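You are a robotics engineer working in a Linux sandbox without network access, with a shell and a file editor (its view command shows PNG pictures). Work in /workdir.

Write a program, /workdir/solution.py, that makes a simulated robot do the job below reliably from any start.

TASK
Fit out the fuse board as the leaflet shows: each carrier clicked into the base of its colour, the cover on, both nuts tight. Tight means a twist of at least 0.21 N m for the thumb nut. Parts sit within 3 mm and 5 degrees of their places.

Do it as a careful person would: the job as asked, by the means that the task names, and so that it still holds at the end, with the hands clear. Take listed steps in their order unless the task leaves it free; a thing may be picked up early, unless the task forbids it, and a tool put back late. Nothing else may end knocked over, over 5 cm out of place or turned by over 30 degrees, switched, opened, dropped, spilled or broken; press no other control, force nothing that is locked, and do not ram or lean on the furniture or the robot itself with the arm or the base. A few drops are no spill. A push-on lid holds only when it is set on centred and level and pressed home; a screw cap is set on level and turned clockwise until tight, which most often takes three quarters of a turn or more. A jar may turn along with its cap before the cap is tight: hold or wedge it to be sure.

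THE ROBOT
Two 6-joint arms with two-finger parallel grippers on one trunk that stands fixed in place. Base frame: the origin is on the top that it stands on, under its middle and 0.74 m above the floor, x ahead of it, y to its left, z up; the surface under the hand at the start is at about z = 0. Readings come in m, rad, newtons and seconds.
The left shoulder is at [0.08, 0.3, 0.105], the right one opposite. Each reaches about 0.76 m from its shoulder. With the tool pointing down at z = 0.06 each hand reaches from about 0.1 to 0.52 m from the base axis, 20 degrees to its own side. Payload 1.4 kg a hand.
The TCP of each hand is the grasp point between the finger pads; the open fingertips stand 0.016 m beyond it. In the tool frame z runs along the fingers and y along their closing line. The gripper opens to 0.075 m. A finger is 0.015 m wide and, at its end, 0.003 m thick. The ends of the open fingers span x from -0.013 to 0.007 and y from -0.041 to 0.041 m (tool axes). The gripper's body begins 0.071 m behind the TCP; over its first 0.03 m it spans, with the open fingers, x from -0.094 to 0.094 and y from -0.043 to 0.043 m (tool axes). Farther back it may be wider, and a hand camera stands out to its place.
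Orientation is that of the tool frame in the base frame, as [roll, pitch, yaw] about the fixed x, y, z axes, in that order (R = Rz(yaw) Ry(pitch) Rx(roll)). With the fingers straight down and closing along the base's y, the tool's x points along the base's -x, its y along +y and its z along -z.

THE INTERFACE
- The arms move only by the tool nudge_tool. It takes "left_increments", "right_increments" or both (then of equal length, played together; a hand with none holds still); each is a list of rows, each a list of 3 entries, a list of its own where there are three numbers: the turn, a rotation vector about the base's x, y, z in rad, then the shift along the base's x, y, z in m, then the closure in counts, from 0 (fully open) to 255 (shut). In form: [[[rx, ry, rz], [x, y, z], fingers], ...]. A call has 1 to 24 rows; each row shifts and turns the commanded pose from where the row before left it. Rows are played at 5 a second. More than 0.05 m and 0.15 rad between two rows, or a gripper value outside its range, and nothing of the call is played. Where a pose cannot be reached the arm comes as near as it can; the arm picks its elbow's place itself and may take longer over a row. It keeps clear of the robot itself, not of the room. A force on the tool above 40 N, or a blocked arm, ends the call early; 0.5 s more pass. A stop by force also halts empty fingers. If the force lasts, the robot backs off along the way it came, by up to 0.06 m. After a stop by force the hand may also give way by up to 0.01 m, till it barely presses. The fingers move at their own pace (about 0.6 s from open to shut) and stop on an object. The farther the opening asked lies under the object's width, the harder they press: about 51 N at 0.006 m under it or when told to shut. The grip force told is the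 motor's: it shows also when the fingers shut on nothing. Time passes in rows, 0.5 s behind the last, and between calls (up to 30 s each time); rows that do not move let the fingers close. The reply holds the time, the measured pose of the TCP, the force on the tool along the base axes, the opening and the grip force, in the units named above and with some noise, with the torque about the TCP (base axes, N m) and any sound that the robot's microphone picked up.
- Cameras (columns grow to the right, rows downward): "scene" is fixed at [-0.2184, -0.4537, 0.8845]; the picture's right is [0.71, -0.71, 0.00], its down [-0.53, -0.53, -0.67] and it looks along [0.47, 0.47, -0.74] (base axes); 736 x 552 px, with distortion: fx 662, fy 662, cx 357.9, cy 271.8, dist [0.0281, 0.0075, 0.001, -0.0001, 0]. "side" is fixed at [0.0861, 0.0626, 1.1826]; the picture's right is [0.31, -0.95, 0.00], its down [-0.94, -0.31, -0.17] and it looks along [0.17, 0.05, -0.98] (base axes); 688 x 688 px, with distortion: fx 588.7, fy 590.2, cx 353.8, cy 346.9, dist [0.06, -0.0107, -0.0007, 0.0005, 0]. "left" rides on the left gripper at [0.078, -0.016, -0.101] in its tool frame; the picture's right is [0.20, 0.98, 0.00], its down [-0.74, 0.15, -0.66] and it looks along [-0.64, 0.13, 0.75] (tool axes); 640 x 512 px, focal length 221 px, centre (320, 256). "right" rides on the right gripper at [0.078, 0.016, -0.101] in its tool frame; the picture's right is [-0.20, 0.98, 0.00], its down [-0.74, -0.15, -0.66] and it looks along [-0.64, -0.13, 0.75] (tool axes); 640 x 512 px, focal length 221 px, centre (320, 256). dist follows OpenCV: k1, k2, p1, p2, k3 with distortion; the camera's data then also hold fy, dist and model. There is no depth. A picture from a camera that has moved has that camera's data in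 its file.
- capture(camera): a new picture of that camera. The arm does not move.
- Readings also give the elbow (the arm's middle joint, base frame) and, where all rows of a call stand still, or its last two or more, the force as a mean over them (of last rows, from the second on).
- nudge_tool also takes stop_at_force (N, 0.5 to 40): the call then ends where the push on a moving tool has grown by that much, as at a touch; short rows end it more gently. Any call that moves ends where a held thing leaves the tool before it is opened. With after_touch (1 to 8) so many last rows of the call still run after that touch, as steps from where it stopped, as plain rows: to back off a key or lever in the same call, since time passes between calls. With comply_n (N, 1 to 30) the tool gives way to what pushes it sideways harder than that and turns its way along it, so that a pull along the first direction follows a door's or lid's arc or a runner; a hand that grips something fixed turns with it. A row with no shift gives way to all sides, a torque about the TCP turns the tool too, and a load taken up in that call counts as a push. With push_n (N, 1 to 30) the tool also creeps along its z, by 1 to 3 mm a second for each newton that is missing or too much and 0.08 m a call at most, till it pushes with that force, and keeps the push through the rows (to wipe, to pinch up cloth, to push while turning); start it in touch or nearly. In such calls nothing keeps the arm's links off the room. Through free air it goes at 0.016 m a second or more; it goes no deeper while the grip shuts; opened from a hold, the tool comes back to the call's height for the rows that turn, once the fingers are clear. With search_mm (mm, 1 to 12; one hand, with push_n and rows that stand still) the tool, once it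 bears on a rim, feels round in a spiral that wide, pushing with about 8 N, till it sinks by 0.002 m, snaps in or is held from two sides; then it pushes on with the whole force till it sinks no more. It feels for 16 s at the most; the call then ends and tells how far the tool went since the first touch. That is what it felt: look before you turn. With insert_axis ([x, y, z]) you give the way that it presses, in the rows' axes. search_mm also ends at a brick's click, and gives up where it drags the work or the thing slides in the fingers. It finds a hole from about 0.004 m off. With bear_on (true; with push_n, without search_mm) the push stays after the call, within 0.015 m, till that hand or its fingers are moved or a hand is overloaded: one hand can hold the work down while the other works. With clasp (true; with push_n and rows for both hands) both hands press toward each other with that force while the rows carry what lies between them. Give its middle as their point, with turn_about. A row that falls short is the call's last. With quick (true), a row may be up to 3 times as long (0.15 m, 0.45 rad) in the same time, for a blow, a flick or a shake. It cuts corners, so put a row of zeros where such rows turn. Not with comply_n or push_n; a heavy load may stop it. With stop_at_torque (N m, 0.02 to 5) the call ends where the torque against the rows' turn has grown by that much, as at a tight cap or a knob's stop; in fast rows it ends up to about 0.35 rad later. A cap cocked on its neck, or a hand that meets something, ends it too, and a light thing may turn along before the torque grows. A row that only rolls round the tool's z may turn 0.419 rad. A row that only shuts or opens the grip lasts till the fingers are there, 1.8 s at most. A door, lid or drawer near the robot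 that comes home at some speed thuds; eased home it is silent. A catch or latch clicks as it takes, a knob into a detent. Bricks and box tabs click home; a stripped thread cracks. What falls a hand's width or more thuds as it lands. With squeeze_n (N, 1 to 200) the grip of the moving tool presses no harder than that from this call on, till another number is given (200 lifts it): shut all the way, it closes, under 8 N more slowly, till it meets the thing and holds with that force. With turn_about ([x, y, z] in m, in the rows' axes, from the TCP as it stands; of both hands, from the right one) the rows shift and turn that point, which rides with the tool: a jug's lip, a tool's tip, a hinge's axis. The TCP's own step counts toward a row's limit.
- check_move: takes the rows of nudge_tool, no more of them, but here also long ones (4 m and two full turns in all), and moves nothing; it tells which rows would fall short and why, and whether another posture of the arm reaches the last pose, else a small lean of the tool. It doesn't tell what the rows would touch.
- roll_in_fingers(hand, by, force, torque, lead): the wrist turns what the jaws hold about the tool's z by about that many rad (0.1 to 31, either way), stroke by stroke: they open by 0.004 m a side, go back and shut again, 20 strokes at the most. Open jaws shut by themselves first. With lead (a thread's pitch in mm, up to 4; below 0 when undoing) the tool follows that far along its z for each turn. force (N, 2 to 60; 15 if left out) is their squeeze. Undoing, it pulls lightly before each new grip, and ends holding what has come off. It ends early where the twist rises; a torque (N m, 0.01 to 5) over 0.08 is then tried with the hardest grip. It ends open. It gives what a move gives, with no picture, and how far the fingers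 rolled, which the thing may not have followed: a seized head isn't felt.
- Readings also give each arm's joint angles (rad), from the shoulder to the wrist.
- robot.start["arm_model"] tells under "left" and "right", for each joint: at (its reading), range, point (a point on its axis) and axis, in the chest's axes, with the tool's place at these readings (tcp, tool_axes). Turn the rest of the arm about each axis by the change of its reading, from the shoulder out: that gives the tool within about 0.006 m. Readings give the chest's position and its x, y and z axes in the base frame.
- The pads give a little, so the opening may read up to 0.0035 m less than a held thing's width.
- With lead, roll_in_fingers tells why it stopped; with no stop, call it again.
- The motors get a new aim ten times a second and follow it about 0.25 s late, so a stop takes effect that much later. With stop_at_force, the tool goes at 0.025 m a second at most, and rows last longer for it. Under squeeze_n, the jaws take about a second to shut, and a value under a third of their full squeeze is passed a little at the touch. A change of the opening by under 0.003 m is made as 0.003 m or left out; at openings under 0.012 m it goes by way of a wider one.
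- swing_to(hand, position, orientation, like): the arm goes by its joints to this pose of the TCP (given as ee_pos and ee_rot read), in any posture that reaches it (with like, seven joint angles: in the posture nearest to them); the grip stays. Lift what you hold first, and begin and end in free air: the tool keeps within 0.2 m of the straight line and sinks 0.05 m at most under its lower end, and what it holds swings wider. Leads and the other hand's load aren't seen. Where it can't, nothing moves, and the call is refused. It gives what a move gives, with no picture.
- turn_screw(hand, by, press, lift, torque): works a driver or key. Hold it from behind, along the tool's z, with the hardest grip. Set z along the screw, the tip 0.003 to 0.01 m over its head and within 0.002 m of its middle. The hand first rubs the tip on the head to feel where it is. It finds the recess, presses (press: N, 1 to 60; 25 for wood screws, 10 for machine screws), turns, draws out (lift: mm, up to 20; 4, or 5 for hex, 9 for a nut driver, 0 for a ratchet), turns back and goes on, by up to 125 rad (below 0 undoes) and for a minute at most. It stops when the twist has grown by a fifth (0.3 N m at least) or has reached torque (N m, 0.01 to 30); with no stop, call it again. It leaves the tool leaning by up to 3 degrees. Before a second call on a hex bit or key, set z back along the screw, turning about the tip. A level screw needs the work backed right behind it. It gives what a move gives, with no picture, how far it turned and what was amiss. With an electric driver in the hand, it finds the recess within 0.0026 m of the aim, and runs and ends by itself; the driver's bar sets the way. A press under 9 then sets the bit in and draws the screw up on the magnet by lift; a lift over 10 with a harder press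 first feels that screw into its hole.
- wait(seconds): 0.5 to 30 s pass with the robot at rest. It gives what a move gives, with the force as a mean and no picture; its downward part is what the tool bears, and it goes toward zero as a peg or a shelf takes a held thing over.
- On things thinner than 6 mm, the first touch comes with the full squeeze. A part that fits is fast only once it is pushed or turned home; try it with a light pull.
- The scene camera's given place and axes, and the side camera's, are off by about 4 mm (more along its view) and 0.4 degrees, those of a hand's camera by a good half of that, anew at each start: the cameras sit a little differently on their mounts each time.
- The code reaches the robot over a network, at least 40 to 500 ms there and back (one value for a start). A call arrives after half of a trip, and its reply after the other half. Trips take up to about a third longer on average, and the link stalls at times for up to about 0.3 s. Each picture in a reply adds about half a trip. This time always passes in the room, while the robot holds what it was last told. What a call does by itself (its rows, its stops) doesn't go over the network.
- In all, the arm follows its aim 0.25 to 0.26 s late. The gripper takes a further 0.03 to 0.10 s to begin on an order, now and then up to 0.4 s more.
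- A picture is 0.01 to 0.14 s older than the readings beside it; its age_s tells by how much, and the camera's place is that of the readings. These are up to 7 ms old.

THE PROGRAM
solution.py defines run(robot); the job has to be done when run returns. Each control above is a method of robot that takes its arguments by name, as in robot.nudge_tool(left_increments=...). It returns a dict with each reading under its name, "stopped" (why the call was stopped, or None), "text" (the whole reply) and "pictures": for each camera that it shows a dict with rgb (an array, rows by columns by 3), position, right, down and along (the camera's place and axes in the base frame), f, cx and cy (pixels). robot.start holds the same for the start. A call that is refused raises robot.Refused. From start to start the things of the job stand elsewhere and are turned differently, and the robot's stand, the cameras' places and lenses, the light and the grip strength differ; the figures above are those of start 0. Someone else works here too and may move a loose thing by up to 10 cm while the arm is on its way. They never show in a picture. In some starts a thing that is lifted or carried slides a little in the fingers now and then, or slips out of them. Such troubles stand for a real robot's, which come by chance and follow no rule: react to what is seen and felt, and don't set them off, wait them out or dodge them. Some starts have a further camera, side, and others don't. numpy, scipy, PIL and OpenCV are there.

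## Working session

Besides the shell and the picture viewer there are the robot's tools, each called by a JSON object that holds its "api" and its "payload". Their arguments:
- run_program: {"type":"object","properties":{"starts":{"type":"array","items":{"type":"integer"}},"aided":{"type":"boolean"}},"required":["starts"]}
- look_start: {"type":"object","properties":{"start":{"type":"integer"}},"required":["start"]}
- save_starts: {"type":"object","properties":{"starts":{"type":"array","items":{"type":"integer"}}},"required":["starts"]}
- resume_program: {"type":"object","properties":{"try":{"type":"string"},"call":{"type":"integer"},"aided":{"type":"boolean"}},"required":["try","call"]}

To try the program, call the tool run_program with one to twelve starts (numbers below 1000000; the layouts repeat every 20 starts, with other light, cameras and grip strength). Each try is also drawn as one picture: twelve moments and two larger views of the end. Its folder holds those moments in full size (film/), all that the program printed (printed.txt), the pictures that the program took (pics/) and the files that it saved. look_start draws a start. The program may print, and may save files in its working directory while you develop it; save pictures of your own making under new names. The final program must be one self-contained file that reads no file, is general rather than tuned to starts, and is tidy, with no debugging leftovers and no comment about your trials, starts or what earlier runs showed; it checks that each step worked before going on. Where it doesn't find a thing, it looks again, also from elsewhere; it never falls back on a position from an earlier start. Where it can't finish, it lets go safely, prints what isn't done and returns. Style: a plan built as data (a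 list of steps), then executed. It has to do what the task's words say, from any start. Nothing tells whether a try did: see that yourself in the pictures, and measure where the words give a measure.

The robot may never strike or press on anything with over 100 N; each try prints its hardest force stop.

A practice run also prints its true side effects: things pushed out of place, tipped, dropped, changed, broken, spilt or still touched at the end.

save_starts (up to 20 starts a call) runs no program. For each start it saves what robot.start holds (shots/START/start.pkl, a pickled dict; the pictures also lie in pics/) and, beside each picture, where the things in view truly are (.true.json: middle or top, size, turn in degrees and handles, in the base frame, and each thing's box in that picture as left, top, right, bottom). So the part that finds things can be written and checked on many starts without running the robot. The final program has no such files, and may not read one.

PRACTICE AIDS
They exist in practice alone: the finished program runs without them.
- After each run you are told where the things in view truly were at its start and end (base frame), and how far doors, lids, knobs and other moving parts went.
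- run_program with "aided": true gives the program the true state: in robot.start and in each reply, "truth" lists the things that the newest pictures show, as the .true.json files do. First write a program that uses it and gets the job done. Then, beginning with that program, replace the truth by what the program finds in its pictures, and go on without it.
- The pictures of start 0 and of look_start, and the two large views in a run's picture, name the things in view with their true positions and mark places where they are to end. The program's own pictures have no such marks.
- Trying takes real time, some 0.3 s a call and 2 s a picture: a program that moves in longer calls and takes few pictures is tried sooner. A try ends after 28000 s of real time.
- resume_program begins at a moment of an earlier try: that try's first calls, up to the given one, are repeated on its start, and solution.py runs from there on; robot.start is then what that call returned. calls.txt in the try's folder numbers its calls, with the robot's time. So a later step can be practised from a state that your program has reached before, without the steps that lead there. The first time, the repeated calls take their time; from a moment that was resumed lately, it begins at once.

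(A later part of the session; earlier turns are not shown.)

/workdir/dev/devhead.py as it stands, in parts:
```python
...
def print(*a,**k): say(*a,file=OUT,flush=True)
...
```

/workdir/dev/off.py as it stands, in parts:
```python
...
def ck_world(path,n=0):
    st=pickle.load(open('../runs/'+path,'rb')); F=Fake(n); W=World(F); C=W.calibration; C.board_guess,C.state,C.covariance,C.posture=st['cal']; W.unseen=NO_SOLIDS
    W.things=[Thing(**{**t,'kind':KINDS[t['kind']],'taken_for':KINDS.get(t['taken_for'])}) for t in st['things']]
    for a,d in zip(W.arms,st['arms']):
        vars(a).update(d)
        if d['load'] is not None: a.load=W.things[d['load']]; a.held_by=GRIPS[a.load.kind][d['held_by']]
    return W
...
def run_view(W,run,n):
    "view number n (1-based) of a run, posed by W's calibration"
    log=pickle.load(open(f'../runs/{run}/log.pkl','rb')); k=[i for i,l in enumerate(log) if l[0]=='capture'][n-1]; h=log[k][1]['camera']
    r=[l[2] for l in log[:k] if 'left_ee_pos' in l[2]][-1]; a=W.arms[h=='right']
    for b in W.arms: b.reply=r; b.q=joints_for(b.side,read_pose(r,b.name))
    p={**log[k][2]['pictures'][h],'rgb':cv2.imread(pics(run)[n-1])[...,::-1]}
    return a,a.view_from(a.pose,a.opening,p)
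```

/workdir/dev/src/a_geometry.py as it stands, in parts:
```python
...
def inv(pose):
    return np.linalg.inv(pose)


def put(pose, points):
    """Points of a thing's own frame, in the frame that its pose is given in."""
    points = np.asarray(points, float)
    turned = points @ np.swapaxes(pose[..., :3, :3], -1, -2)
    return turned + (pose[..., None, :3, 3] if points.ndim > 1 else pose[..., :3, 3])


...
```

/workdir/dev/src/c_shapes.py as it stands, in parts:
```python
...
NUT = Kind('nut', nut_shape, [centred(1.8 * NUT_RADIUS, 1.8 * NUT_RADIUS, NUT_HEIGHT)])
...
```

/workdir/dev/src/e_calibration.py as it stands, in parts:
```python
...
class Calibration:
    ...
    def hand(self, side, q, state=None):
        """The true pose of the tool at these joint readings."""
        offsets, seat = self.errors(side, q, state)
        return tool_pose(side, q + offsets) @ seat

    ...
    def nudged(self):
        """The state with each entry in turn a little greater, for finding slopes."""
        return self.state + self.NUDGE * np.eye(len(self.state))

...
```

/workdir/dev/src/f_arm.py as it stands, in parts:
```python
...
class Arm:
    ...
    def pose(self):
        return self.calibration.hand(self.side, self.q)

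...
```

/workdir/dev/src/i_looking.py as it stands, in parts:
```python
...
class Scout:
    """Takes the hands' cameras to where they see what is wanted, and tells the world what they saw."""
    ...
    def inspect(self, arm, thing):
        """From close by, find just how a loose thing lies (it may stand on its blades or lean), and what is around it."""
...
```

```bash
cd /workdir/dev; f(){ sed -n "$2p" ../runs/040_start$1/out.txt | grep -v "^line" | sed 's/the commanded pose.*//' | cut -c1-175; echo; }; f 267 38,75; f 269 70,150 | grep -v "^  offs"; f 273 14,34
```

```text
  pick green base [ 0.459 -0.297  0.031] rs30:0.86
  pick green base [ 0.2   -0.056  0.014] le12:0.86
  loca 184#53 bf1 s0.13 c0.00 n114 [ 0.1994 -0.0556  0.0137]  base [0.129, 0.008, 0.012] y106.0 t0
!!the green base: the green base is not where it was
== the green base t=410 call 186 cpu 164
  pick green base [ 0.455 -0.295  0.029] rs30:0.86
  loca 193#55 bf1 s0.69 c0.91 n90 [ 0.4555 -0.2933  0.0302] rrier [0.45, -0.289, 0.026] y-21.0 t0
  meas 199#56 bf1 62/56/57 hold [-0.44  0.53 -0.36 -0.44  0.11 -0.13] w20.9 rel [ -83.4 -237.9   55.7] rrier [0.449, -0.289, 0.051] y-21.0 t1
== the green base t=431 call 199 cpu 169
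  meas 202#57 bf1 65/63/52 hold [-0.27  0.53 -0.1  -0.21  1.1  -0.25] w20.9 rel [  0.6 -19.5  79.6] rrier [0.532, -0.07, 0.075] y-91.0 t2
  meas 207#58 bf1 64/63/45 hold [-0.41  0.32  0.2  -0.36  1.14  0.12] w20.9 rel [  0.1 -19.8  58.9] rrier [0.532, -0.069, 0.055] y-90.0 t11
  offs 5.5 9.3 0.6
  meas 215#59 bf1 64/64/60 hold [-0.47  0.25  0.28 -0.55  1.16 -0.  ] w20.8 rel [  3.1 -17.9  64.7] rrier [0.535, -0.068, 0.06] y-89.0 t11
  offs 4.1 9.0 0.8
  meas 223#60 bf1 64/64/73 hold [-0.53  0.31  0.39 -0.39  1.2  -0.14] w20.8 rel [ -0.4 -18.8  64.9] rrier [0.532, -0.069, 0.061] y-89.0 t11
  offs 8.3 9.0 0.4
  meas 231#61 bf1 64/63/62 hold [-0.64  0.13  0.54 -0.72  1.16  0.02] w20.9 rel [  1.3 -18.3  63.9] rrier [0.533, -0.068, 0.06] y-89.0 t11
  offs 6.1 8.6 0.4
!!the green base: it does not go in
== the green base t=494 call 240 cpu 173
  meas 242#62 bf1 66/77/56 hold [-3.49  0.09  0.12 -0.78  5.6   0.09] w20.9 rel [  0.4 -19.8  83. ] rrier [0.531, -0.07, 0.078] y-91.0 t1
  meas 247#63 bf1 57/64/61 hold [-5.   -0.01  2.63 -0.12  4.79  0.12] w20.8 rel [  4.5 -18.   62.4] rrier [0.533, -0.067, 0.058] y-89.0 t14
  offs 9.4 9.6 0.9
  meas 255#64 bf1 66/66/58 hold [-4.75 -0.06  2.28 -0.18  4.9   0.18] w20.8 rel [  2.7 -18.3  64.3] rrier [0.532, -0.068, 0.059] y-89.0 t14
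  offs 6.6 9.4 0.7
  meas 263#65 bf1 67/67/59 hold [-4.72 -0.    2.21 -0.09  4.93  0.11] w20.8 rel [  0.  -17.7  63.6] rrier [0.529, -0.067, 0.059] y-89.0 t14
  offs 9.3 10.2 0.9
  meas 269#66 bf1 67/67/51 hold [-4.74  0.06  2.24  0.01  4.97  0.01] w20.8 rel [  1.3 -17.8  63.5] rrier [0.53, -0.067, 0.059] y-89.0 t14
  offs 7.5 9.9 0.6
!!the green base: it does not go in
== the green base t=548 call 276 cpu 178
  meas 278#67 bf1 73/77/52 hold [-4.02 -0.11  1.08  0.39  5.37  0.09] w20.8 rel [ -2.3 -20.7  84.5] rrier [0.527, -0.07, 0.079] y-90.0 t3
  meas 282#68 bf1 65/58/57 hold [-4.69  0.08  2.06 -0.48  5.26 -0.08] w20.8 rel [  1.5 -18.7  59.5] rrier [0.531, -0.068, 0.054] y-89.0 t14
  offs 6.7 10.2 0.4
  meas 290#69 bf1 66/66/57 hold [-4.87  0.16  2.41 -0.18  5.16 -0.3 ] w20.8 rel [  3.3 -19.   61.5] rrier [0.532, -0.069, 0.056] y-89.0 t13

  loca 274#71 bf1 s0.87 c0.90 n84 [ 0.5321 -0.0552  0.0424]  base [0.533, -0.048, 0.044] y90.0 t0
== the red carrier t=604 call 274 cpu 206
  pick red carrier [ 0.296 -0.334  0.011] re18:0.85
  loca 281#73 bf0 s0.69 c0.86 n146 [ 0.2975 -0.3381  0.01  ] rrier [0.306, -0.336, 0.011] y127.0 t90
  meas 287#74 bf0 52/67/70 hold [-2.57  0.26  2.19 -0.13 -0.21  0.23] w47.6 rel [-228.1 -386.    36.9] rrier [0.305, -0.336, 0.039] y3.0 t90
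  meas 291#75 bf1 72/74/20 hold [-3.71 -0.67  4.01  0.12  0.26  0.33] w47.6 rel [-185.1   45.6   69.9] rrier [0.347, 0.093, 0.072] y-68.0 t120
  loca 295#76 bf1 s0.49 c0.75 n92 [0.344  0.0895 0.067 ] rrier [0.343, 0.092, 0.068] y-67.0 t120
  loca 297#77 bf1 s0.47 c0.71 n114 [0.3451 0.0903 0.0662] rrier [0.343, 0.092, 0.068] y-67.0 t120
!!the red carrier: the red carrier is not seen in the hand
== the red carrier t=671 call 305 cpu 227
  meas 309#79 bf1 53/33/65 hold [ 7.22 -1.08  4.11 -0.17  1.25  0.82] w20.7 rel [ -5.6  94.4 101.1] rrier [0.529, 0.146, 0.103] y-90.0 t178
  meas 313#80 bf1 65/61/62 hold [ 6.8  -0.81  5.02 -0.64  1.52  0.49] w20.7 rel [ 1.5 96.5 87.4] rrier [0.535, 0.147, 0.091] y-89.0 t171
  meas 321#81 bf1 62/65/68 hold [ 6.74 -0.81  4.94 -0.47  1.21  0.37] w20.7 rel [  1.2  96.3 107. ] rrier [0.535, 0.147, 0.11] y-90.0 t176
  meas 323#82 bf1 68/63/56 hold [ 6.71 -0.78  5.17 -0.6   1.44  0.53] w20.7 rel [-1.6 97.3 87.6] rrier [0.532, 0.148, 0.091] y-90.0 t171
  meas 331#83 bf1 56/62/61 hold [ 6.56 -0.7   5.26 -0.47  1.21  0.56] w20.7 rel [ -0.3  95.6 108.2] rrier [0.533, 0.146, 0.112] y-90.0 t176
  meas 334#84 bf1 61/61/60 hold [ 6.78 -0.81  4.95  0.24  1.58  0.48] w20.7 rel [ 0.5 97.2 88.4] rrier [0.534, 0.148, 0.092] y-89.0 t171
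  meas 342#85 bf1 60/63/56 hold [ 6.6  -0.61  5.26 -0.64  1.67  0.41] w20.7 rel [  1.   96.8 103.4] rrier [0.534, 0.147, 0.107] y-89.0 t176
  meas 347#86 bf1 66/51/53 hold [ 6.9  -0.88  4.75 -0.86  1.84  0.24] w20.7 rel [-0.3 97.  89.4] rrier [0.534, 0.147, 0.093] y-89.0 t171
  meas 355#87 bf1 53/60/55 hold [ 6.67 -0.63  5.32 -0.33  2.05  0.56] w20.7 rel [ -0.5  97.  103.7] rrier [0.533, 0.148, 0.107] y-90.0 t176
  meas 360#88 bf1 65/66/51 hold [ 6.78 -0.76  5.13 -0.06  2.24  0.35] w20.7 rel [-3.8 97.1 87.4] rrier [0.53, 0.147, 0.091] y-89.0 t170
  meas 368#89 bf1 51/65/62 hold [ 6.8  -0.68  4.95 -0.47  1.91  0.39] w20.7 rel [ -1.7  97.  108.4] rrier [0.532, 0.148, 0.112] y-90.0 t175
  meas 370#90 bf1 62/67/65 hold [ 7.   -0.97  4.39 -0.54  1.66  0.36] w20.7 rel [ 2.4 95.9 89.8] rrier [0.536, 0.146, 0.093] y-90.0 t170
  meas 378#91 bf1 65/59/60 hold [ 7.1  -0.92  4.15 -0.09  1.46  0.62] w20.7 rel [  0.5  94.7 105.9] rrier [0.535, 0.145, 0.109] y-90.0 t176
!!the red carrier: it does not go in
== the red carrier t=775 call 381 cpu 240
  meas 383#92 bf1 60/63/55 hold [ 6.87 -0.76  4.7  -0.98  1.71  0.42] w20.7 rel [  0.6  97.1 105.3] rrier [0.534, 0.148, 0.108] y-89.0 t176
  meas 385#93 bf1 55/61/62 hold [ 6.7  -0.74  5.13 -0.42  1.81  0.49] w20.7 rel [ 0.1 96.3 88. ] rrier [0.534, 0.147, 0.091] y-90.0 t171
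  meas 391#94 bf1 62/63/56 hold [ 6.76 -0.69  4.66  0.26  1.56  0.26] w20.7 rel [  0.1  98.4 108. ] rrier [0.534, 0.149, 0.111] y-90.0 t176
  meas 393#95 bf1 56/62/57 hold [ 6.84 -0.74  4.7  -0.07  1.84  0.33] w20.7 rel [-2.9 96.6 87.9] rrier [0.531, 0.147, 0.091] y-89.0 t170
  meas 401#96 bf1 57/64/64 hold [ 6.96 -0.79  4.46 -0.62  2.03  0.46] w20.7 rel [ -1.3  96.7 108.3] rrier [0.533, 0.147, 0.111] y-90.0 t176
  meas 404#97 bf1 64/66/64 hold [ 6.72 -0.69  5.08 -0.63  2.3   0.18] w20.7 rel [ 1.6 96.8 86.2] rrier [0.535, 0.147, 0.09] y-90.0 t171
  meas 412#98 bf1 64/65/57 hold [ 6.57 -0.62  5.08  0.04  1.75  0.41] w20.7 rel [  0.6  95.6 109.3] rrier [0.534, 0.146, 0.113] y-90.0 t175
  meas 414#99 bf1 61/62/49 hold [ 6.82 -0.8   4.72  0.61  1.98  0.45] w20.7 rel [-1.7 96.9 89.2] rrier [0.532, 0.147, 0.092] y-89.0 t170
  meas 422#100 bf1 49/65/63 hold [ 6.87 -0.66  4.57 -0.05  1.99  0.18] w20.7 rel [ -0.9  96.8 107. ] rrier [0.533, 0.147, 0.111] y-90.0 t176
  meas 425#101 bf1 68/58/53 hold [ 6.9  -0.72  4.6  -0.25  2.17  0.25] w20.7 rel [-3.9 95.3 87.2] rrier [0.53, 0.146, 0.09] y-90.0 t170
  meas 433#102 bf1 53/62/57 hold [ 6.94 -0.81  4.37 -0.64  2.13  0.  ] w20.7 rel [  1.5  95.9 108.3] rrier [0.536, 0.147, 0.111] y-90.0 t176
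  meas 436#103 bf1 57/67/67 hold [ 6.93 -0.8   4.45 -0.45  2.16  0.14] w20.7 rel [ 3.  97.6 86.3] rrier [0.537, 0.148, 0.09] y-90.0 t171
  meas 444#104 bf1 67/63/53 hold [ 6.95 -0.65  4.46 -0.09  2.47  0.03] w20.7 rel [  0.7  94.3 101.3] rrier [0.535, 0.145, 0.104] y-90.0 t176
!!the red carrier: it does not go in
== the red carrier t=861 call 448 cpu 249
  meas 450#105 bf1 53/65/65 hold [ 6.83 -0.69  4.59 -0.57  2.35  0.16] w20.7 rel [  0.6  97.1 103.7] rrier [0.535, 0.148, 0.107] y-90.0 t176
  meas 455#106 bf1 65/64/53 hold [ 6.82 -0.75  4.7  -0.52  2.34  0.05] w20.7 rel [-0.1 95.7 88.3] rrier [0.534, 0.146, 0.092] y-90.0 t171
  meas 462#107 bf1 53/61/55 hold [ 6.89 -0.71  4.42  0.85  2.15  0.23] w20.7 rel [ -1.4  94.8 106.5] rrier [0.533, 0.146, 0.109] y-90.0 t176
  meas 465#108 bf1 67/67/45 hold [ 6.78 -0.63  4.81 -0.55  2.35 -0.01] w20.7 rel [-0.9 96.4 86. ] rrier [0.533, 0.147, 0.089] y-89.0 t170
  meas 473#109 bf1 45/64/50 hold [ 7.55 -1.14  3.29 -0.47  2.5  -0.22] w20.7 rel [ -1.   94.4 111.2] rrier [0.534, 0.145, 0.114] y-90.0 t175
  meas 476#110 bf1 63/62/49 hold [ 6.84 -0.66  4.58  0.03  2.29  0.04] w20.7 rel [ 1.7 97.5 86.6] rrier [0.536, 0.148, 0.09] y-91.0 t170
  meas 484#111 bf1 49/66/54 hold [ 6.62 -0.55  5.14 -0.36  2.42 -0.07] w20.7 rel [ -0.2  95.9 100.2] rrier [0.534, 0.146, 0.104] y-90.0 t176
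  meas 489#112 bf1 66/66/51 hold [ 6.6  -0.57  5.25 -0.35  2.57  0.  ] w20.7 rel [-0.1 97.1 86.8] rrier [0.534, 0.147, 0.09] y-90.0 t170
  meas 497#113 bf1 51/58/62 hold [ 6.58 -0.49  5.02 -0.13  2.37 -0.13] w20.7 rel [ -2.   95.2 108.1] rrier [0.532, 0.146, 0.112] y-90.0 t176
  meas 500#114 bf1 62/66/61 hold [ 6.91 -0.87  4.38 -0.47  2.34  0.33] w20.7 rel [-3.1 95.4 87.9] rrier [0.531, 0.146, 0.091] y-90.0 t170
  meas 508#115 bf1 61/59/58 hold [ 6.61 -0.57  5.05 -0.73  2.51  0.2 ] w20.7 rel [ -0.3  96.7 106.9] rrier [0.533, 0.147, 0.11] y-90.0 t176
  meas 511#116 bf1 58/64/61 hold [ 6.98 -1.01  4.24 -0.78  2.42  0.31] w20.7 rel [ 2.9 95.4 87.7] rrier [0.537, 0.146, 0.091] y-90.0 t171
!!the red carrier: it does not click
  meas 523#117 bf0 61/61/63 hold [ 6.27 -0.54  3.74 -0.94  3.31  0.29] w20.7 rel [-258.5  -36.6   63.5] rrier [0.274, 0.012, 0.064] y133.0 t178
  pick red carrier [0.272 0.01  0.026] ls24:0.92

  loca 101#35 bf0 s0.91 c0.98 n112 [0.2319 0.3716 0.0109]  base [0.237, 0.361, 0.012] y-103.0 t0
  meas 107#36 bf0 96/97/97 hold [-1.29 -0.   -0.26  0.15 -0.09 -0.41] w51.3 rel [-249.8  466.1   39.4]  base [0.236, 0.361, 0.042] y-103.0 t0
  meas 111#37 bf1 93/92/91 hold [-1.02 -0.16 -0.6   0.14 -0.03 -0.48] w51.3 rel [-190.    21.5   51.4]  base [0.293, -0.078, 0.053] y50.0 t3
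  pick white base [ 0.305 -0.071  0.012] rs24:0.84
  loca 122#39 bf1 s0.87 c0.96 n98 [ 0.3099 -0.07    0.0099]  base [0.291, -0.078, 0.012] y49.0 t0
  meas 128#40 bf1 84/83/82 hold [ 0.6  -0.02 -2.03 -0.61  0.14 -0.38] w21.1 rel [-192.2   19.    37.5]  base [0.29, -0.08, 0.039] y49.0 t0
== the white base t=294 call 128 cpu 123
!!the white base: the white base is not seen in the hand
== the white base t=307 call 134 cpu 127
!!the white base: the white base is not seen in the hand
== the white base t=314 call 139 cpu 130
!!the white base: the white base is not seen in the hand
  meas 146#44 bf1 33/35/59 hold [-13.48   0.85  14.21   0.96  22.23   0.11] w20.4 rel [-211.6   45.6   39.7]  base [0.277, -0.069, 0.038] y-158.0 t2
  pick white base [ 0.295 -0.05   0.012] rs30:0.86
  loca 155#46 bf1 s0.81 c0.85 n117 [ 0.3007 -0.0582  0.0112]  base [0.281, -0.071, 0.012] y-156.0 t0
  meas 162#47 bf1 86/85/42 hold [-0.04  0.    0.6  -0.19 -0.14 -0.32] w20.7 rel [-203.1   29.4   38.3]  base [0.28, -0.072, 0.039] y-156.0 t0
== the white base t=352 call 162 cpu 140
  meas 165#48 bf1 74/72/70 hold [-0.18 -0.35  1.38 -0.67 -0.83 -0.46] w20.7 rel [-2.  57.9 75.7]  base [0.479, -0.042, 0.077] y90.0 t1
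```

```bash
cd /workdir/dev; cat > y8.py <<'E'
exec(open('off.py').read())
run='040_start263'; W=ck_world(run+'/ck_785.pkl'); C=W.calibration
t=[t for t in W.things if t.kind is NUT and t.loose][0]; print(t.pose[:3,3])
a,v=run_view(W,run,194); S=Scout(W); S.glance=lambda arm:v
print(a.name,a.q.round(2),a.pose[:3,3].round(3))
ll=C.learn_level
def l2(side,q,p):
    seen=put(inv(C.hand(side,q)),p); sl=(put(C.hand(side,q,C.nudged()),seen)[None,:,2]-p[2])/C.NUDGE; print('level',p.round(4),'sigma',np.sqrt(sl@C.covariance@sl.T)); ll(side,q,p)
C.learn_level=l2
S.inspect(a,t); print(t.pose.round(3))
E
python y8.py; cat src/e_calibration.py | sed -n 1,60p
```

```text
# ---------------------------------------------------------------------------- where the hands truly are

class Calibration:
    """A Kalman filter on the board's place and on how far each hand lies from its readings.

    The board is the landmark. An arm has lasting errors (joint zeros, sag under its weight, the tool's
    seat) and passing ones (joints, tool) that fade as it moves on.
    """
    ARM = np.r_[[1.4 * DEG] * 6, [0.15 * DEG] * 4, [2.5 * MM] * 3, [0.5 * DEG] * 3,
                [0.2 * DEG] * 6, [0.6 * MM] * 3, [0.1 * DEG] * 3]
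    PASSING = np.arange(len(ARM)) >= 16
    FADING_TRAVEL = 0.8
    NUDGE = 1e-6

    def __init__(self):
        self.board_guess = None
        self.prior = np.r_[25 * MM, 25 * MM, 3 * DEG, self.ARM, self.ARM]
        self.state = np.zeros(len(self.prior))
        self.covariance = np.diag(self.prior ** 2)
        self.rows = {side: 3 + k * len(self.ARM) + np.arange(len(self.ARM)) for k, side in enumerate((1, -1))}
        self.posture = {1: np.zeros(6), -1: np.zeros(6)}

    def board(self, state=None):
        x, y, yaw = (self.state if state is None else state)[..., :3].T
        return self.board_guess @ shift(x, y) @ turn('z', yaw)

    def fading(self, side, q):
        travel = norm(q - self.posture[side], axis=-1, keepdims=True)
        return np.where(self.PASSING, np.exp(-travel / self.FADING_TRAVEL), 1)

    def errors(self, side, q, state=None):
        """What the true joint angles have beyond these readings, and the tool's pose on its seat."""
        errors = (self.state if state is None else state)[..., self.rows[side]] * self.fading(side, q)
        zeros, sag, seat, joints, tool = np.split(errors, (6, 10, 16, 22), -1)
        bent = (sag + 0.12 * DEG) @ np.eye(6)[1:5] * (weight_torques(side, q) - (0, 6, 5, 0, 0, 0))
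        return zeros + bent + joints, twist(seat + tool)

    def hand(self, side, q, state=None):
        """The true pose of the tool at these joint readings."""
        offsets, seat = self.errors(side, q, state)
        return tool_pose(side, q + offsets) @ seat

    def readings_for(self, side, goal):
        """The joint readings at which the tool truly has this pose; NaN where there are none."""
        q = joints_for(side, goal)
        for _ in range(3):
            offsets, seat = self.errors(side, np.where(np.isfinite(q), q, self.posture[side]))
            q = joints_for(side, goal @ inv(seat)) - offsets
        return q

    def arrive(self, side, q):
        kept = np.ones(len(self.state))
        kept[self.rows[side]] = self.fading(side, q)
        self.state = self.state * kept
        self.covariance = self.covariance * np.outer(kept, kept) + np.diag(self.prior ** 2 * (1 - kept ** 2))
        self.posture[side] = q

    def nudged(self):
        """The state with each entry in turn a little greater, for finding slopes."""Traceback (most recent call last):
  File "/workdir/dev/y8.py", line 3, in <module>
    t=[t for t in W.things if t.kind is NUT and t.loose][0]; print(t.pose[:3,3])
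      ~~~~~~~~~~~~~~~~~~~~~~~~~~~~~~~~~~~~~~~~~~~~~~~~~~^^^
IndexError: list index out of range
```

```bash
cd /workdir/dev; cat src/e_calibration.py; cat src/i_looking.py
```

```text
# ---------------------------------------------------------------------------- where the hands truly are

class Calibration:
    """A Kalman filter on the board's place and on how far each hand lies from its readings.

    The board is the landmark. An arm has lasting errors (joint zeros, sag under its weight, the tool's
    seat) and passing ones (joints, tool) that fade as it moves on.
    """
    ARM = np.r_[[1.4 * DEG] * 6, [0.15 * DEG] * 4, [2.5 * MM] * 3, [0.5 * DEG] * 3,
                [0.2 * DEG] * 6, [0.6 * MM] * 3, [0.1 * DEG] * 3]
    PASSING = np.arange(len(ARM)) >= 16
    FADING_TRAVEL = 0.8
    NUDGE = 1e-6

    def __init__(self):
        self.board_guess = None
        self.prior = np.r_[25 * MM, 25 * MM, 3 * DEG, self.ARM, self.ARM]
        self.state = np.zeros(len(self.prior))
        self.covariance = np.diag(self.prior ** 2)
        self.rows = {side: 3 + k * len(self.ARM) + np.arange(len(self.ARM)) for k, side in enumerate((1, -1))}
        self.posture = {1: np.zeros(6), -1: np.zeros(6)}

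    def board(self, state=None):
        x, y, yaw = (self.state if state is None else state)[..., :3].T
        return self.board_guess @ shift(x, y) @ turn('z', yaw)

    def fading(self, side, q):
        travel = norm(q - self.posture[side], axis=-1, keepdims=True)
        return np.where(self.PASSING, np.exp(-travel / self.FADING_TRAVEL), 1)

    def errors(self, side, q, state=None):
        """What the true joint angles have beyond these readings, and the tool's pose on its seat."""
        errors = (self.state if state is None else state)[..., self.rows[side]] * self.fading(side, q)
        zeros, sag, seat, joints, tool = np.split(errors, (6, 10, 16, 22), -1)
        bent = (sag + 0.12 * DEG) @ np.eye(6)[1:5] * (weight_torques(side, q) - (0, 6, 5, 0, 0, 0))
        return zeros + bent + joints, twist(seat + tool)

    def hand(self, side, q, state=None):
        """The true pose of the tool at these joint readings."""
        offsets, seat = self.errors(side, q, state)
        return tool_pose(side, q + offsets) @ seat

    def readings_for(self, side, goal):
        """The joint readings at which the tool truly has this pose; NaN where there are none."""
        q = joints_for(side, goal)
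        for _ in range(3):
            offsets, seat = self.errors(side, np.where(np.isfinite(q), q, self.posture[side]))
            q = joints_for(side, goal @ inv(seat)) - offsets
        return q

    def arrive(self, side, q):
        kept = np.ones(len(self.state))
        kept[self.rows[side]] = self.fading(side, q)
        self.state = self.state * kept
        self.covariance = self.covariance * np.outer(kept, kept) + np.diag(self.prior ** 2 * (1 - kept ** 2))
        self.posture[side] = q

    def nudged(self):
        """The state with each entry in turn a little greater, for finding slopes."""
        return self.state + self.NUDGE * np.eye(len(self.state))

    def correct(self, slopes, weight, pull):
        """Take in a measurement that has these slopes, given as its normal equations."""
        gain = self.covariance @ slopes.T @ inv(np.eye(len(pull)) + weight @ slopes @ self.covariance @ slopes.T)
        self.state = self.state + gain @ pull
        self.covariance = self.covariance - gain @ weight @ slopes @ self.covariance
        self.covariance = (self.covariance + self.covariance.T) / 2

    def learn_level(self, side, q, point):
        """A point that was seen here may lie on the bench; if that is likely, correct the filter by it."""
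        seen, noise = put(inv(self.hand(side, q)), point), 2 * MM
        slopes = (put(self.hand(side, q, self.nudged()), seen)[None, :, 2] - point[2]) / self.NUDGE
        if point[2] ** 2 < 2.5 ** 2 * (slopes @ self.covariance @ slopes.T + noise ** 2):
            self.correct(slopes, np.eye(1) / noise ** 2, -point[2:] / noise ** 2)

    def learn(self, side, q, view, shape, solids):
        """Find the board in a hand's picture and correct the filter; tells whether it was found."""
        self.arrive(side, q)
        board, hand = self.board(), self.hand(side, q)
        mount = inv(hand) @ view.pose
        slopes = untwist(inv(board) @ hand @ inv(self.hand(side, q, self.nudged())) @ self.board(self.nudged())).T / self.NUDGE
        expected = slopes @ self.covariance @ slopes.T
        for widened in (1.5, 1.0, 2.5):
            found = fit(view, shape, board, widened * np.linalg.cholesky(expected), solids)
            if found.count < 100:
                return False
            if found.support > 0.68:
                break
        else:
            return False
        self.correct(slopes, found.weight, found.weight @ untwist(inv(board) @ found.pose) + found.pull)
        view.pose = self.hand(side, q) @ mount
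        return True



# ---------------------------------------------------------------------------- looking around

class Scout:
    """Takes the hands' cameras to where they see what is wanted, and tells the world what they saw."""

    def __init__(self, world):
        self.world = world

    def park(self, arm):
        self.world.travel(arm, arm.parked)

    def bring(self, arm, q):
        """Take one arm to these readings, once the other one is out of its way."""
        other = self.world.other(arm)
        if abs(other.q - other.parked).max() > 0.1:
            self.park(other)
        self.world.travel(arm, q)

    def glance(self, arm):
        """Take a picture and, if it shows the board, learn from it where the hand is."""
        world, view = self.world, arm.picture()
        view.board_found = world.calibration.learn(arm.side, arm.q, view, BOARD, world.screens(arm))
        arm.carry_load()
        return view

    def look(self, arm):
        view = self.glance(arm)
        self.world.notice(view, self.world.screens(arm, without=self.world.things))
        return view

    def hiding(self, arm, thing):
        """All that may hide a thing from a hand's camera, but for the hand itself."""
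        return join(self.world.screens(arm, without=[thing]), moved(self.world.board, BOARD.solids))

    def inspect(self, arm, thing):
        """From close by, find just how a loose thing lies (it may stand on its blades or lean), and what is around it."""
        world, view = self.world, self.glance(arm)
        solids, ray = self.hiding(arm, thing), thing.middle - view.pose[:3, 3]
        ray[2] = min(ray[2], -0.4 * norm(ray))
        shape = (BODY if thing.is_block else thing.kind).shape(thing.colour)
        guesses = (0, 2, 0), (0.003, 9, 0.06), (0.012, 2, 0.04), (-0.012, 2, 0.04)
        fits = [(replace(thing, pose=along(ray * rise / ray[2]) @ thing.pose).fit_in(view, solids, 6, 5, tilt, 5, shape), doubt)
                for rise, tilt, doubt in guesses[:4 if thing.is_block else 2]]
        found = max(fits, key=lambda offer: offer[0].merit - offer[1])[0]
        seen = convincing(found, thing.kind, expected=shape.pale)
        if seen:
            if abs(found.pose[2, 3] - thing.pose[2, 3]) > 0.008:
                thing.votes = np.zeros((2, 4))
            thing.clarity = 0
            thing.seen_at(found.pose, view, solids)
            level, leaning = (replace(thing, pose=pose).fit_in(view, solids, 3, 3, tilt, 2)
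                              for pose, tilt in ((levelled(thing.pose), 1.5), (thing.pose, 5)))
            thing.pose = (leaning if leaning.support > level.support + 0.06 else level).pose
            if abs(thing.pose[2, :3]).max() > np.cos(5 * DEG):
                hand = arm.pose
                world.calibration.learn_level(arm.side, arm.q, thing.foot)
                thing.pose, view.pose = arm.pose @ inv(hand) @ [thing.pose, view.pose]
            thing.clarity, thing.loose = 1.3, False
        else:
            world.lose(thing)
        world.notice(view, world.screens(arm, without=world.things))
        thing.loose = True
        if not seen:
            raise Trouble(f'the {thing} is not where it was')
        world.things = [other for other in world.things if other is thing or other.colour != thing.colour
                        or not hidden(view.pose[:3, 3], thing.middle[None], other.solids)[0]]

    def locate(self, view, thing, solids, mm=2.0, degrees=1.5):
        """Refine the pose of a thing that is known about this well; tells whether the picture shows it there."""
        found = thing.fit_in(view, solids, mm, mm, degrees, degrees)
        seen = convincing(found, thing.kind, expected=not thing.loose or thing.shape.pale)
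        if seen:
            thing.pose = found.pose
        return seen or thing.is_block and found.colour > 0.4

    def measure_hold(self, arm, view):
        """See how the load sits in the fingers: it can have slid along them, but not across."""
        thing, grip = arm.load, arm.held_by
        hold = twist(untwist(arm.hold @ grip.tool) * (1, 0, 1, 0, 1, 0)) @ inv(grip.tool)
        solids, best = self.hiding(arm, thing), (0, None)
        for mm, degrees, liking in ((0.8, 0.5, 0.09), (2.5, 1.5, 0.03), (7, 7, 0)):
            doubt = respread(spread((mm, min(mm, 1.5), mm), (0.6, degrees, 0.6)), hold)
            found = fit(view, thing.shape, arm.pose @ hold, doubt, solids, search=mm > 1)
            between_pads = distances(put(arm.pose, PAD), moved(found.pose, thing.kind.solids)) < 0.003
            if between_pads and convincing(found, thing.kind, expected=True):
                best = max(best, (found.merit + liking - 3 * gap(found.pose, thing.pose)[0], found.pose), key=first)
        if not best[0]:
            raise Trouble(f'the {thing} is not seen in the hand')
        arm.hold = inv(arm.pose) @ best[1]
        arm.carry_load()

    def find(self, kind, colour):
        """The loose thing of this kind and colour; if none is known for sure, the bench is looked over again."""
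        def alike():
            return [thing for thing in self.world.things if thing.loose and thing.colour == colour]

        def enough(lead=8):
            return len(alike()) > (kind is BASE) or any(thing.lead_as(kind) > lead for thing in alike())

        while self.world.lost_at and not enough():
            with contextlib.suppress(Trouble):
                self.look_at(ring(self.world.lost_at.pop(), 0.06), 0.24)
        self.survey(enough)
        for y in (0, -0.11, 0.11, -0.05, 0.05):
            if not enough():
                with contextlib.suppress(Trouble):
                    view = self.look_at(put(self.world.board, ring((-0.03, y, 0.09), 0.04)), 0.16)
                    self.world.notice_on_board(view, BODY if colour in COLOURS else kind, colour)
        self.survey(enough)
        if not enough(-8):
            raise Trouble(f'no {colour} {kind.name} was found')
        best = max(alike(), key=lambda thing: thing.lead_as(kind) + thing.clarity)
        for thing in alike():
            if thing.is_block:
                thing.taken_for = kind if thing is best else None
                thing.decide()
        return best

    def lock_on(self):
        """Find the board, and from it where each hand truly is."""
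        world = self.world
        for arm in world.arms:
            arm.grip(0.004)
            self.park(arm)
        for swing, arm in itertools.product((40, 20, 60, 0), world.arms):
            self.bring(arm, posture(arm.side, swing * DEG, 0.27, 0.2, 30 * DEG))
            found = find_board(arm.picture(), world.other(arm).solids())
            if found.support > 0.7 and found.count > 300 and found.colour > 0.55:
                world.calibration.board_guess = shift(*found.pose[:2, 3]) @ turn('z', heading(found.pose))
                break
        else:
            raise Trouble('the board was not found')
        for arm in (arm, world.other(arm)):
            found = 0
            for distance in (0.34, 0.3, 0.26, 0.36, 0.3, 0.26, 0.3):
                if found < 3:
                    found += self.look_at(put(world.board, skin(*LEGEND, (0.045, 0.045), 0.05)), distance, [arm]).board_found
            if not found:
                raise Trouble(f'the {arm.name} hand does not see the board')

    def look_at(self, points, distance, arms=None, subject=None):
        """Take a picture of these points from about this far, and from elsewhere than the last ones."""
        world, middle, offers = self.world, points.mean(0), []
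        for arm in arms or world.arms:
            count, random = 600, world.random
            outward = np.arctan2(middle[1] - arm.side * SHOULDER[1], middle[0] - SHOULDER[0])
            tools = tool_down(outward + random.normal(0, 35 * DEG, count), random.uniform(-20, 55, count) * DEG)
            tools = tools @ turn('x', random.normal(0, 8 * DEG, count))
            ahead = np.c_[-random.uniform(0.05, 0.35, count), random.normal(0, 0.2, count), np.ones(count)]
            sights = np.einsum('nij,nj->ni', tools[:, :3, :3], ahead / norm(ahead, axis=1, keepdims=True))
            eyes = middle - sights * distance * random.uniform(0.9, 1.3, (count, 1))
            tools[:, :3, 3] = eyes - put(tools, arm.mount[:3, 3])
            q = world.calibration.readings_for(arm.side, tools)
            novelty = norm(eyes[:, None] - np.reshape([np.ones(3)] + world.eyes[-4:], (-1, 3)), axis=2).min(1)
            merit = (ramp(novelty, 0, 0.5 * distance) - sights[:, 2] - 1.5 * norm(eyes - middle, axis=1) / distance
                     - 0.08 * norm(q - arm.q, axis=1) + 0.5 * ramp(slack(q), 0, 0.3))
            offers += [(merit[k], arm, q[k], tools[k]) for k in np.flatnonzero(slack(q) > 0.08)]
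        screens = join(world.fixed_solids(), world.thing_solids([subject]))
        screens = screens[[distances(points, solid[None]).min() > 0 for solid in screens]]
        for _, arm, q, tool in sorted(offers, key=lambda offer: -offer[0]):
            if (arm.view_from(tool, arm.opening).shows(points, screens).mean() > 0.7
                    and world.room(arm, q, world.obstacles(arm, other_q=world.other(arm).parked), arm.opening) > 0.02):
                self.bring(arm, q)
                return self.look(arm)
        raise Trouble('there is no place to look from')

    def survey(self, enough=lambda: False):
        """Look over the bench, view by view, till all of it has been seen well or enough has been found."""
        if enough():
            return
        world, fixed = self.world, self.world.fixed_solids()
        for arm in world.arms:
            self.park(arm)
            arm.grip(0.004)
        places = grid((0.02, 0.7), (-0.72, 0.72), 0.03) + (0, 0, 0.02)
        places = places[(distances(places, join(fixed, MAST)) > 0.005) & (abs(places[:, 1] - world.board[1, 3]) < 0.62)]
        offers = []
        for arm in world.arms:
            swing, reach, pitch = world.random.uniform((-100 * DEG, 0.15, 5 * DEG), (100 * DEG, 0.4, 40 * DEG), (120, 3)).T
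            q = posture(arm.side, swing, reach, world.random.uniform(0.14, 0.22, 120), pitch)
            q = q[slack(q) > 0.05]
            obstacles = world.obstacles(arm, other_q=world.other(arm).parked)
            for q in q[world.room(arm, q, obstacles, arm.opening) > 0.03]:
                view = arm.view_from(world.calibration.hand(arm.side, q), arm.opening)
                sights = view.pose[:3, 3] - places
                far = norm(sights, axis=1)
                seen = view.shows(places, join(fixed, MAST, foot_solids(arm.side))) & view.shows(places + (0, 0, 0.03))
                offers.append((arm, q, seen * ramp(far, 0.55, 0.3) * ramp(sights[:, 2] / far, 0.45, 0.75)))
        wanted, chosen = np.full(len(places), 1.5), []
        while len(chosen) < 20:
            arm, q, sight = max(offers, key=lambda offer: np.minimum(offer[2], wanted) @ wanted)
            if np.minimum(sight, wanted) @ wanted < 4:
                break
            wanted = np.maximum(wanted - sight, 0)
            chosen.append((arm, q))
        for arm, q in sorted(chosen, key=lambda offer: (offer[0].side, offer[1][0])):
            if enough():
                break
            self.bring(arm, q)
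            self.look(arm)
        world.unseen = NO_SOLIDS
```

```bash
cd /workdir/dev; cat build.sh; wc -l src/*.py; cat y8.py; cat off.py
```

```text
#!/bin/sh
# usage: [CK=run/ck_N.pkl] build.sh [extra dev files]
cd /workdir/dev; cat src/*.py "$@" > /workdir/solution.py
if [ $# -gt 0 ]; then if [ -n "$CK" ]; then echo "CK='$(base64 -w0 ../runs/$CK)'"; else echo "CK=None"; fi >> /workdir/solution.py; fi
python -m py_compile /workdir/solution.py && wc -l /workdir/solution.py
   177 src/a_geometry.py
   146 src/b_robot.py
   234 src/c_shapes.py
   226 src/d_vision.py
    95 src/e_calibration.py
   180 src/f_arm.py
   168 src/g_finding.py
   177 src/h_world.py
   203 src/i_looking.py
   245 src/j_planning.py
   154 src/k_handling.py
   187 src/l_fitting.py
    63 src/m_plan.py
    53 src/n_run.py
  2308 total
exec(open('off.py').read())
run='040_start263'; W=ck_world(run+'/ck_785.pkl'); C=W.calibration
t=[t for t in W.things if t.kind is NUT and t.loose][0]; print(t.pose[:3,3])
a,v=run_view(W,run,194); S=Scout(W); S.glance=lambda arm:v
print(a.name,a.q.round(2),a.pose[:3,3].round(3))
ll=C.learn_level
def l2(side,q,p):
    seen=put(inv(C.hand(side,q)),p); sl=(put(C.hand(side,q,C.nudged()),seen)[None,:,2]-p[2])/C.NUDGE; print('level',p.round(4),'sigma',np.sqrt(sl@C.covariance@sl.T)); ll(side,q,p)
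C.learn_level=l2
S.inspect(a,t); print(t.pose.round(3))
# offline world from a checkpoint
exec(open('t_p.py').read())
KINDS={k.name:k for k in (BASE,CARRIER,BODY,NUT,COVER,HOLDER)}
def ck_world(path,n=0):
    st=pickle.load(open('../runs/'+path,'rb')); F=Fake(n); W=World(F); C=W.calibration; C.board_guess,C.state,C.covariance,C.posture=st['cal']; W.unseen=NO_SOLIDS
    W.things=[Thing(**{**t,'kind':KINDS[t['kind']],'taken_for':KINDS.get(t['taken_for'])}) for t in st['things']]
    for a,d in zip(W.arms,st['arms']):
        vars(a).update(d)
        if d['load'] is not None: a.load=W.things[d['load']]; a.held_by=GRIPS[a.load.kind][d['held_by']]
    return W
def setw(a,w): a.reply={**a.reply,a.name+'_width':w}
def pics(run): return sorted(glob.glob(f'../runs/{run}/pics/*.png'),key=lambda f:int(f.split('/')[-1].split('_')[0]))[-sum(l[0]=='capture' for l in pickle.load(open(f'../runs/{run}/log.pkl','rb'))):]
def run_view(W,run,n):
    "view number n (1-based) of a run, posed by W's calibration"
    log=pickle.load(open(f'../runs/{run}/log.pkl','rb')); k=[i for i,l in enumerate(log) if l[0]=='capture'][n-1]; h=log[k][1]['camera']
    r=[l[2] for l in log[:k] if 'left_ee_pos' in l[2]][-1]; a=W.arms[h=='right']
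    for b in W.arms: b.reply=r; b.q=joints_for(b.side,read_pose(r,b.name))
    p={**log[k][2]['pictures'][h],'rgb':cv2.imread(pics(run)[n-1])[...,::-1]}
    return a,a.view_from(a.pose,a.opening,p)
```

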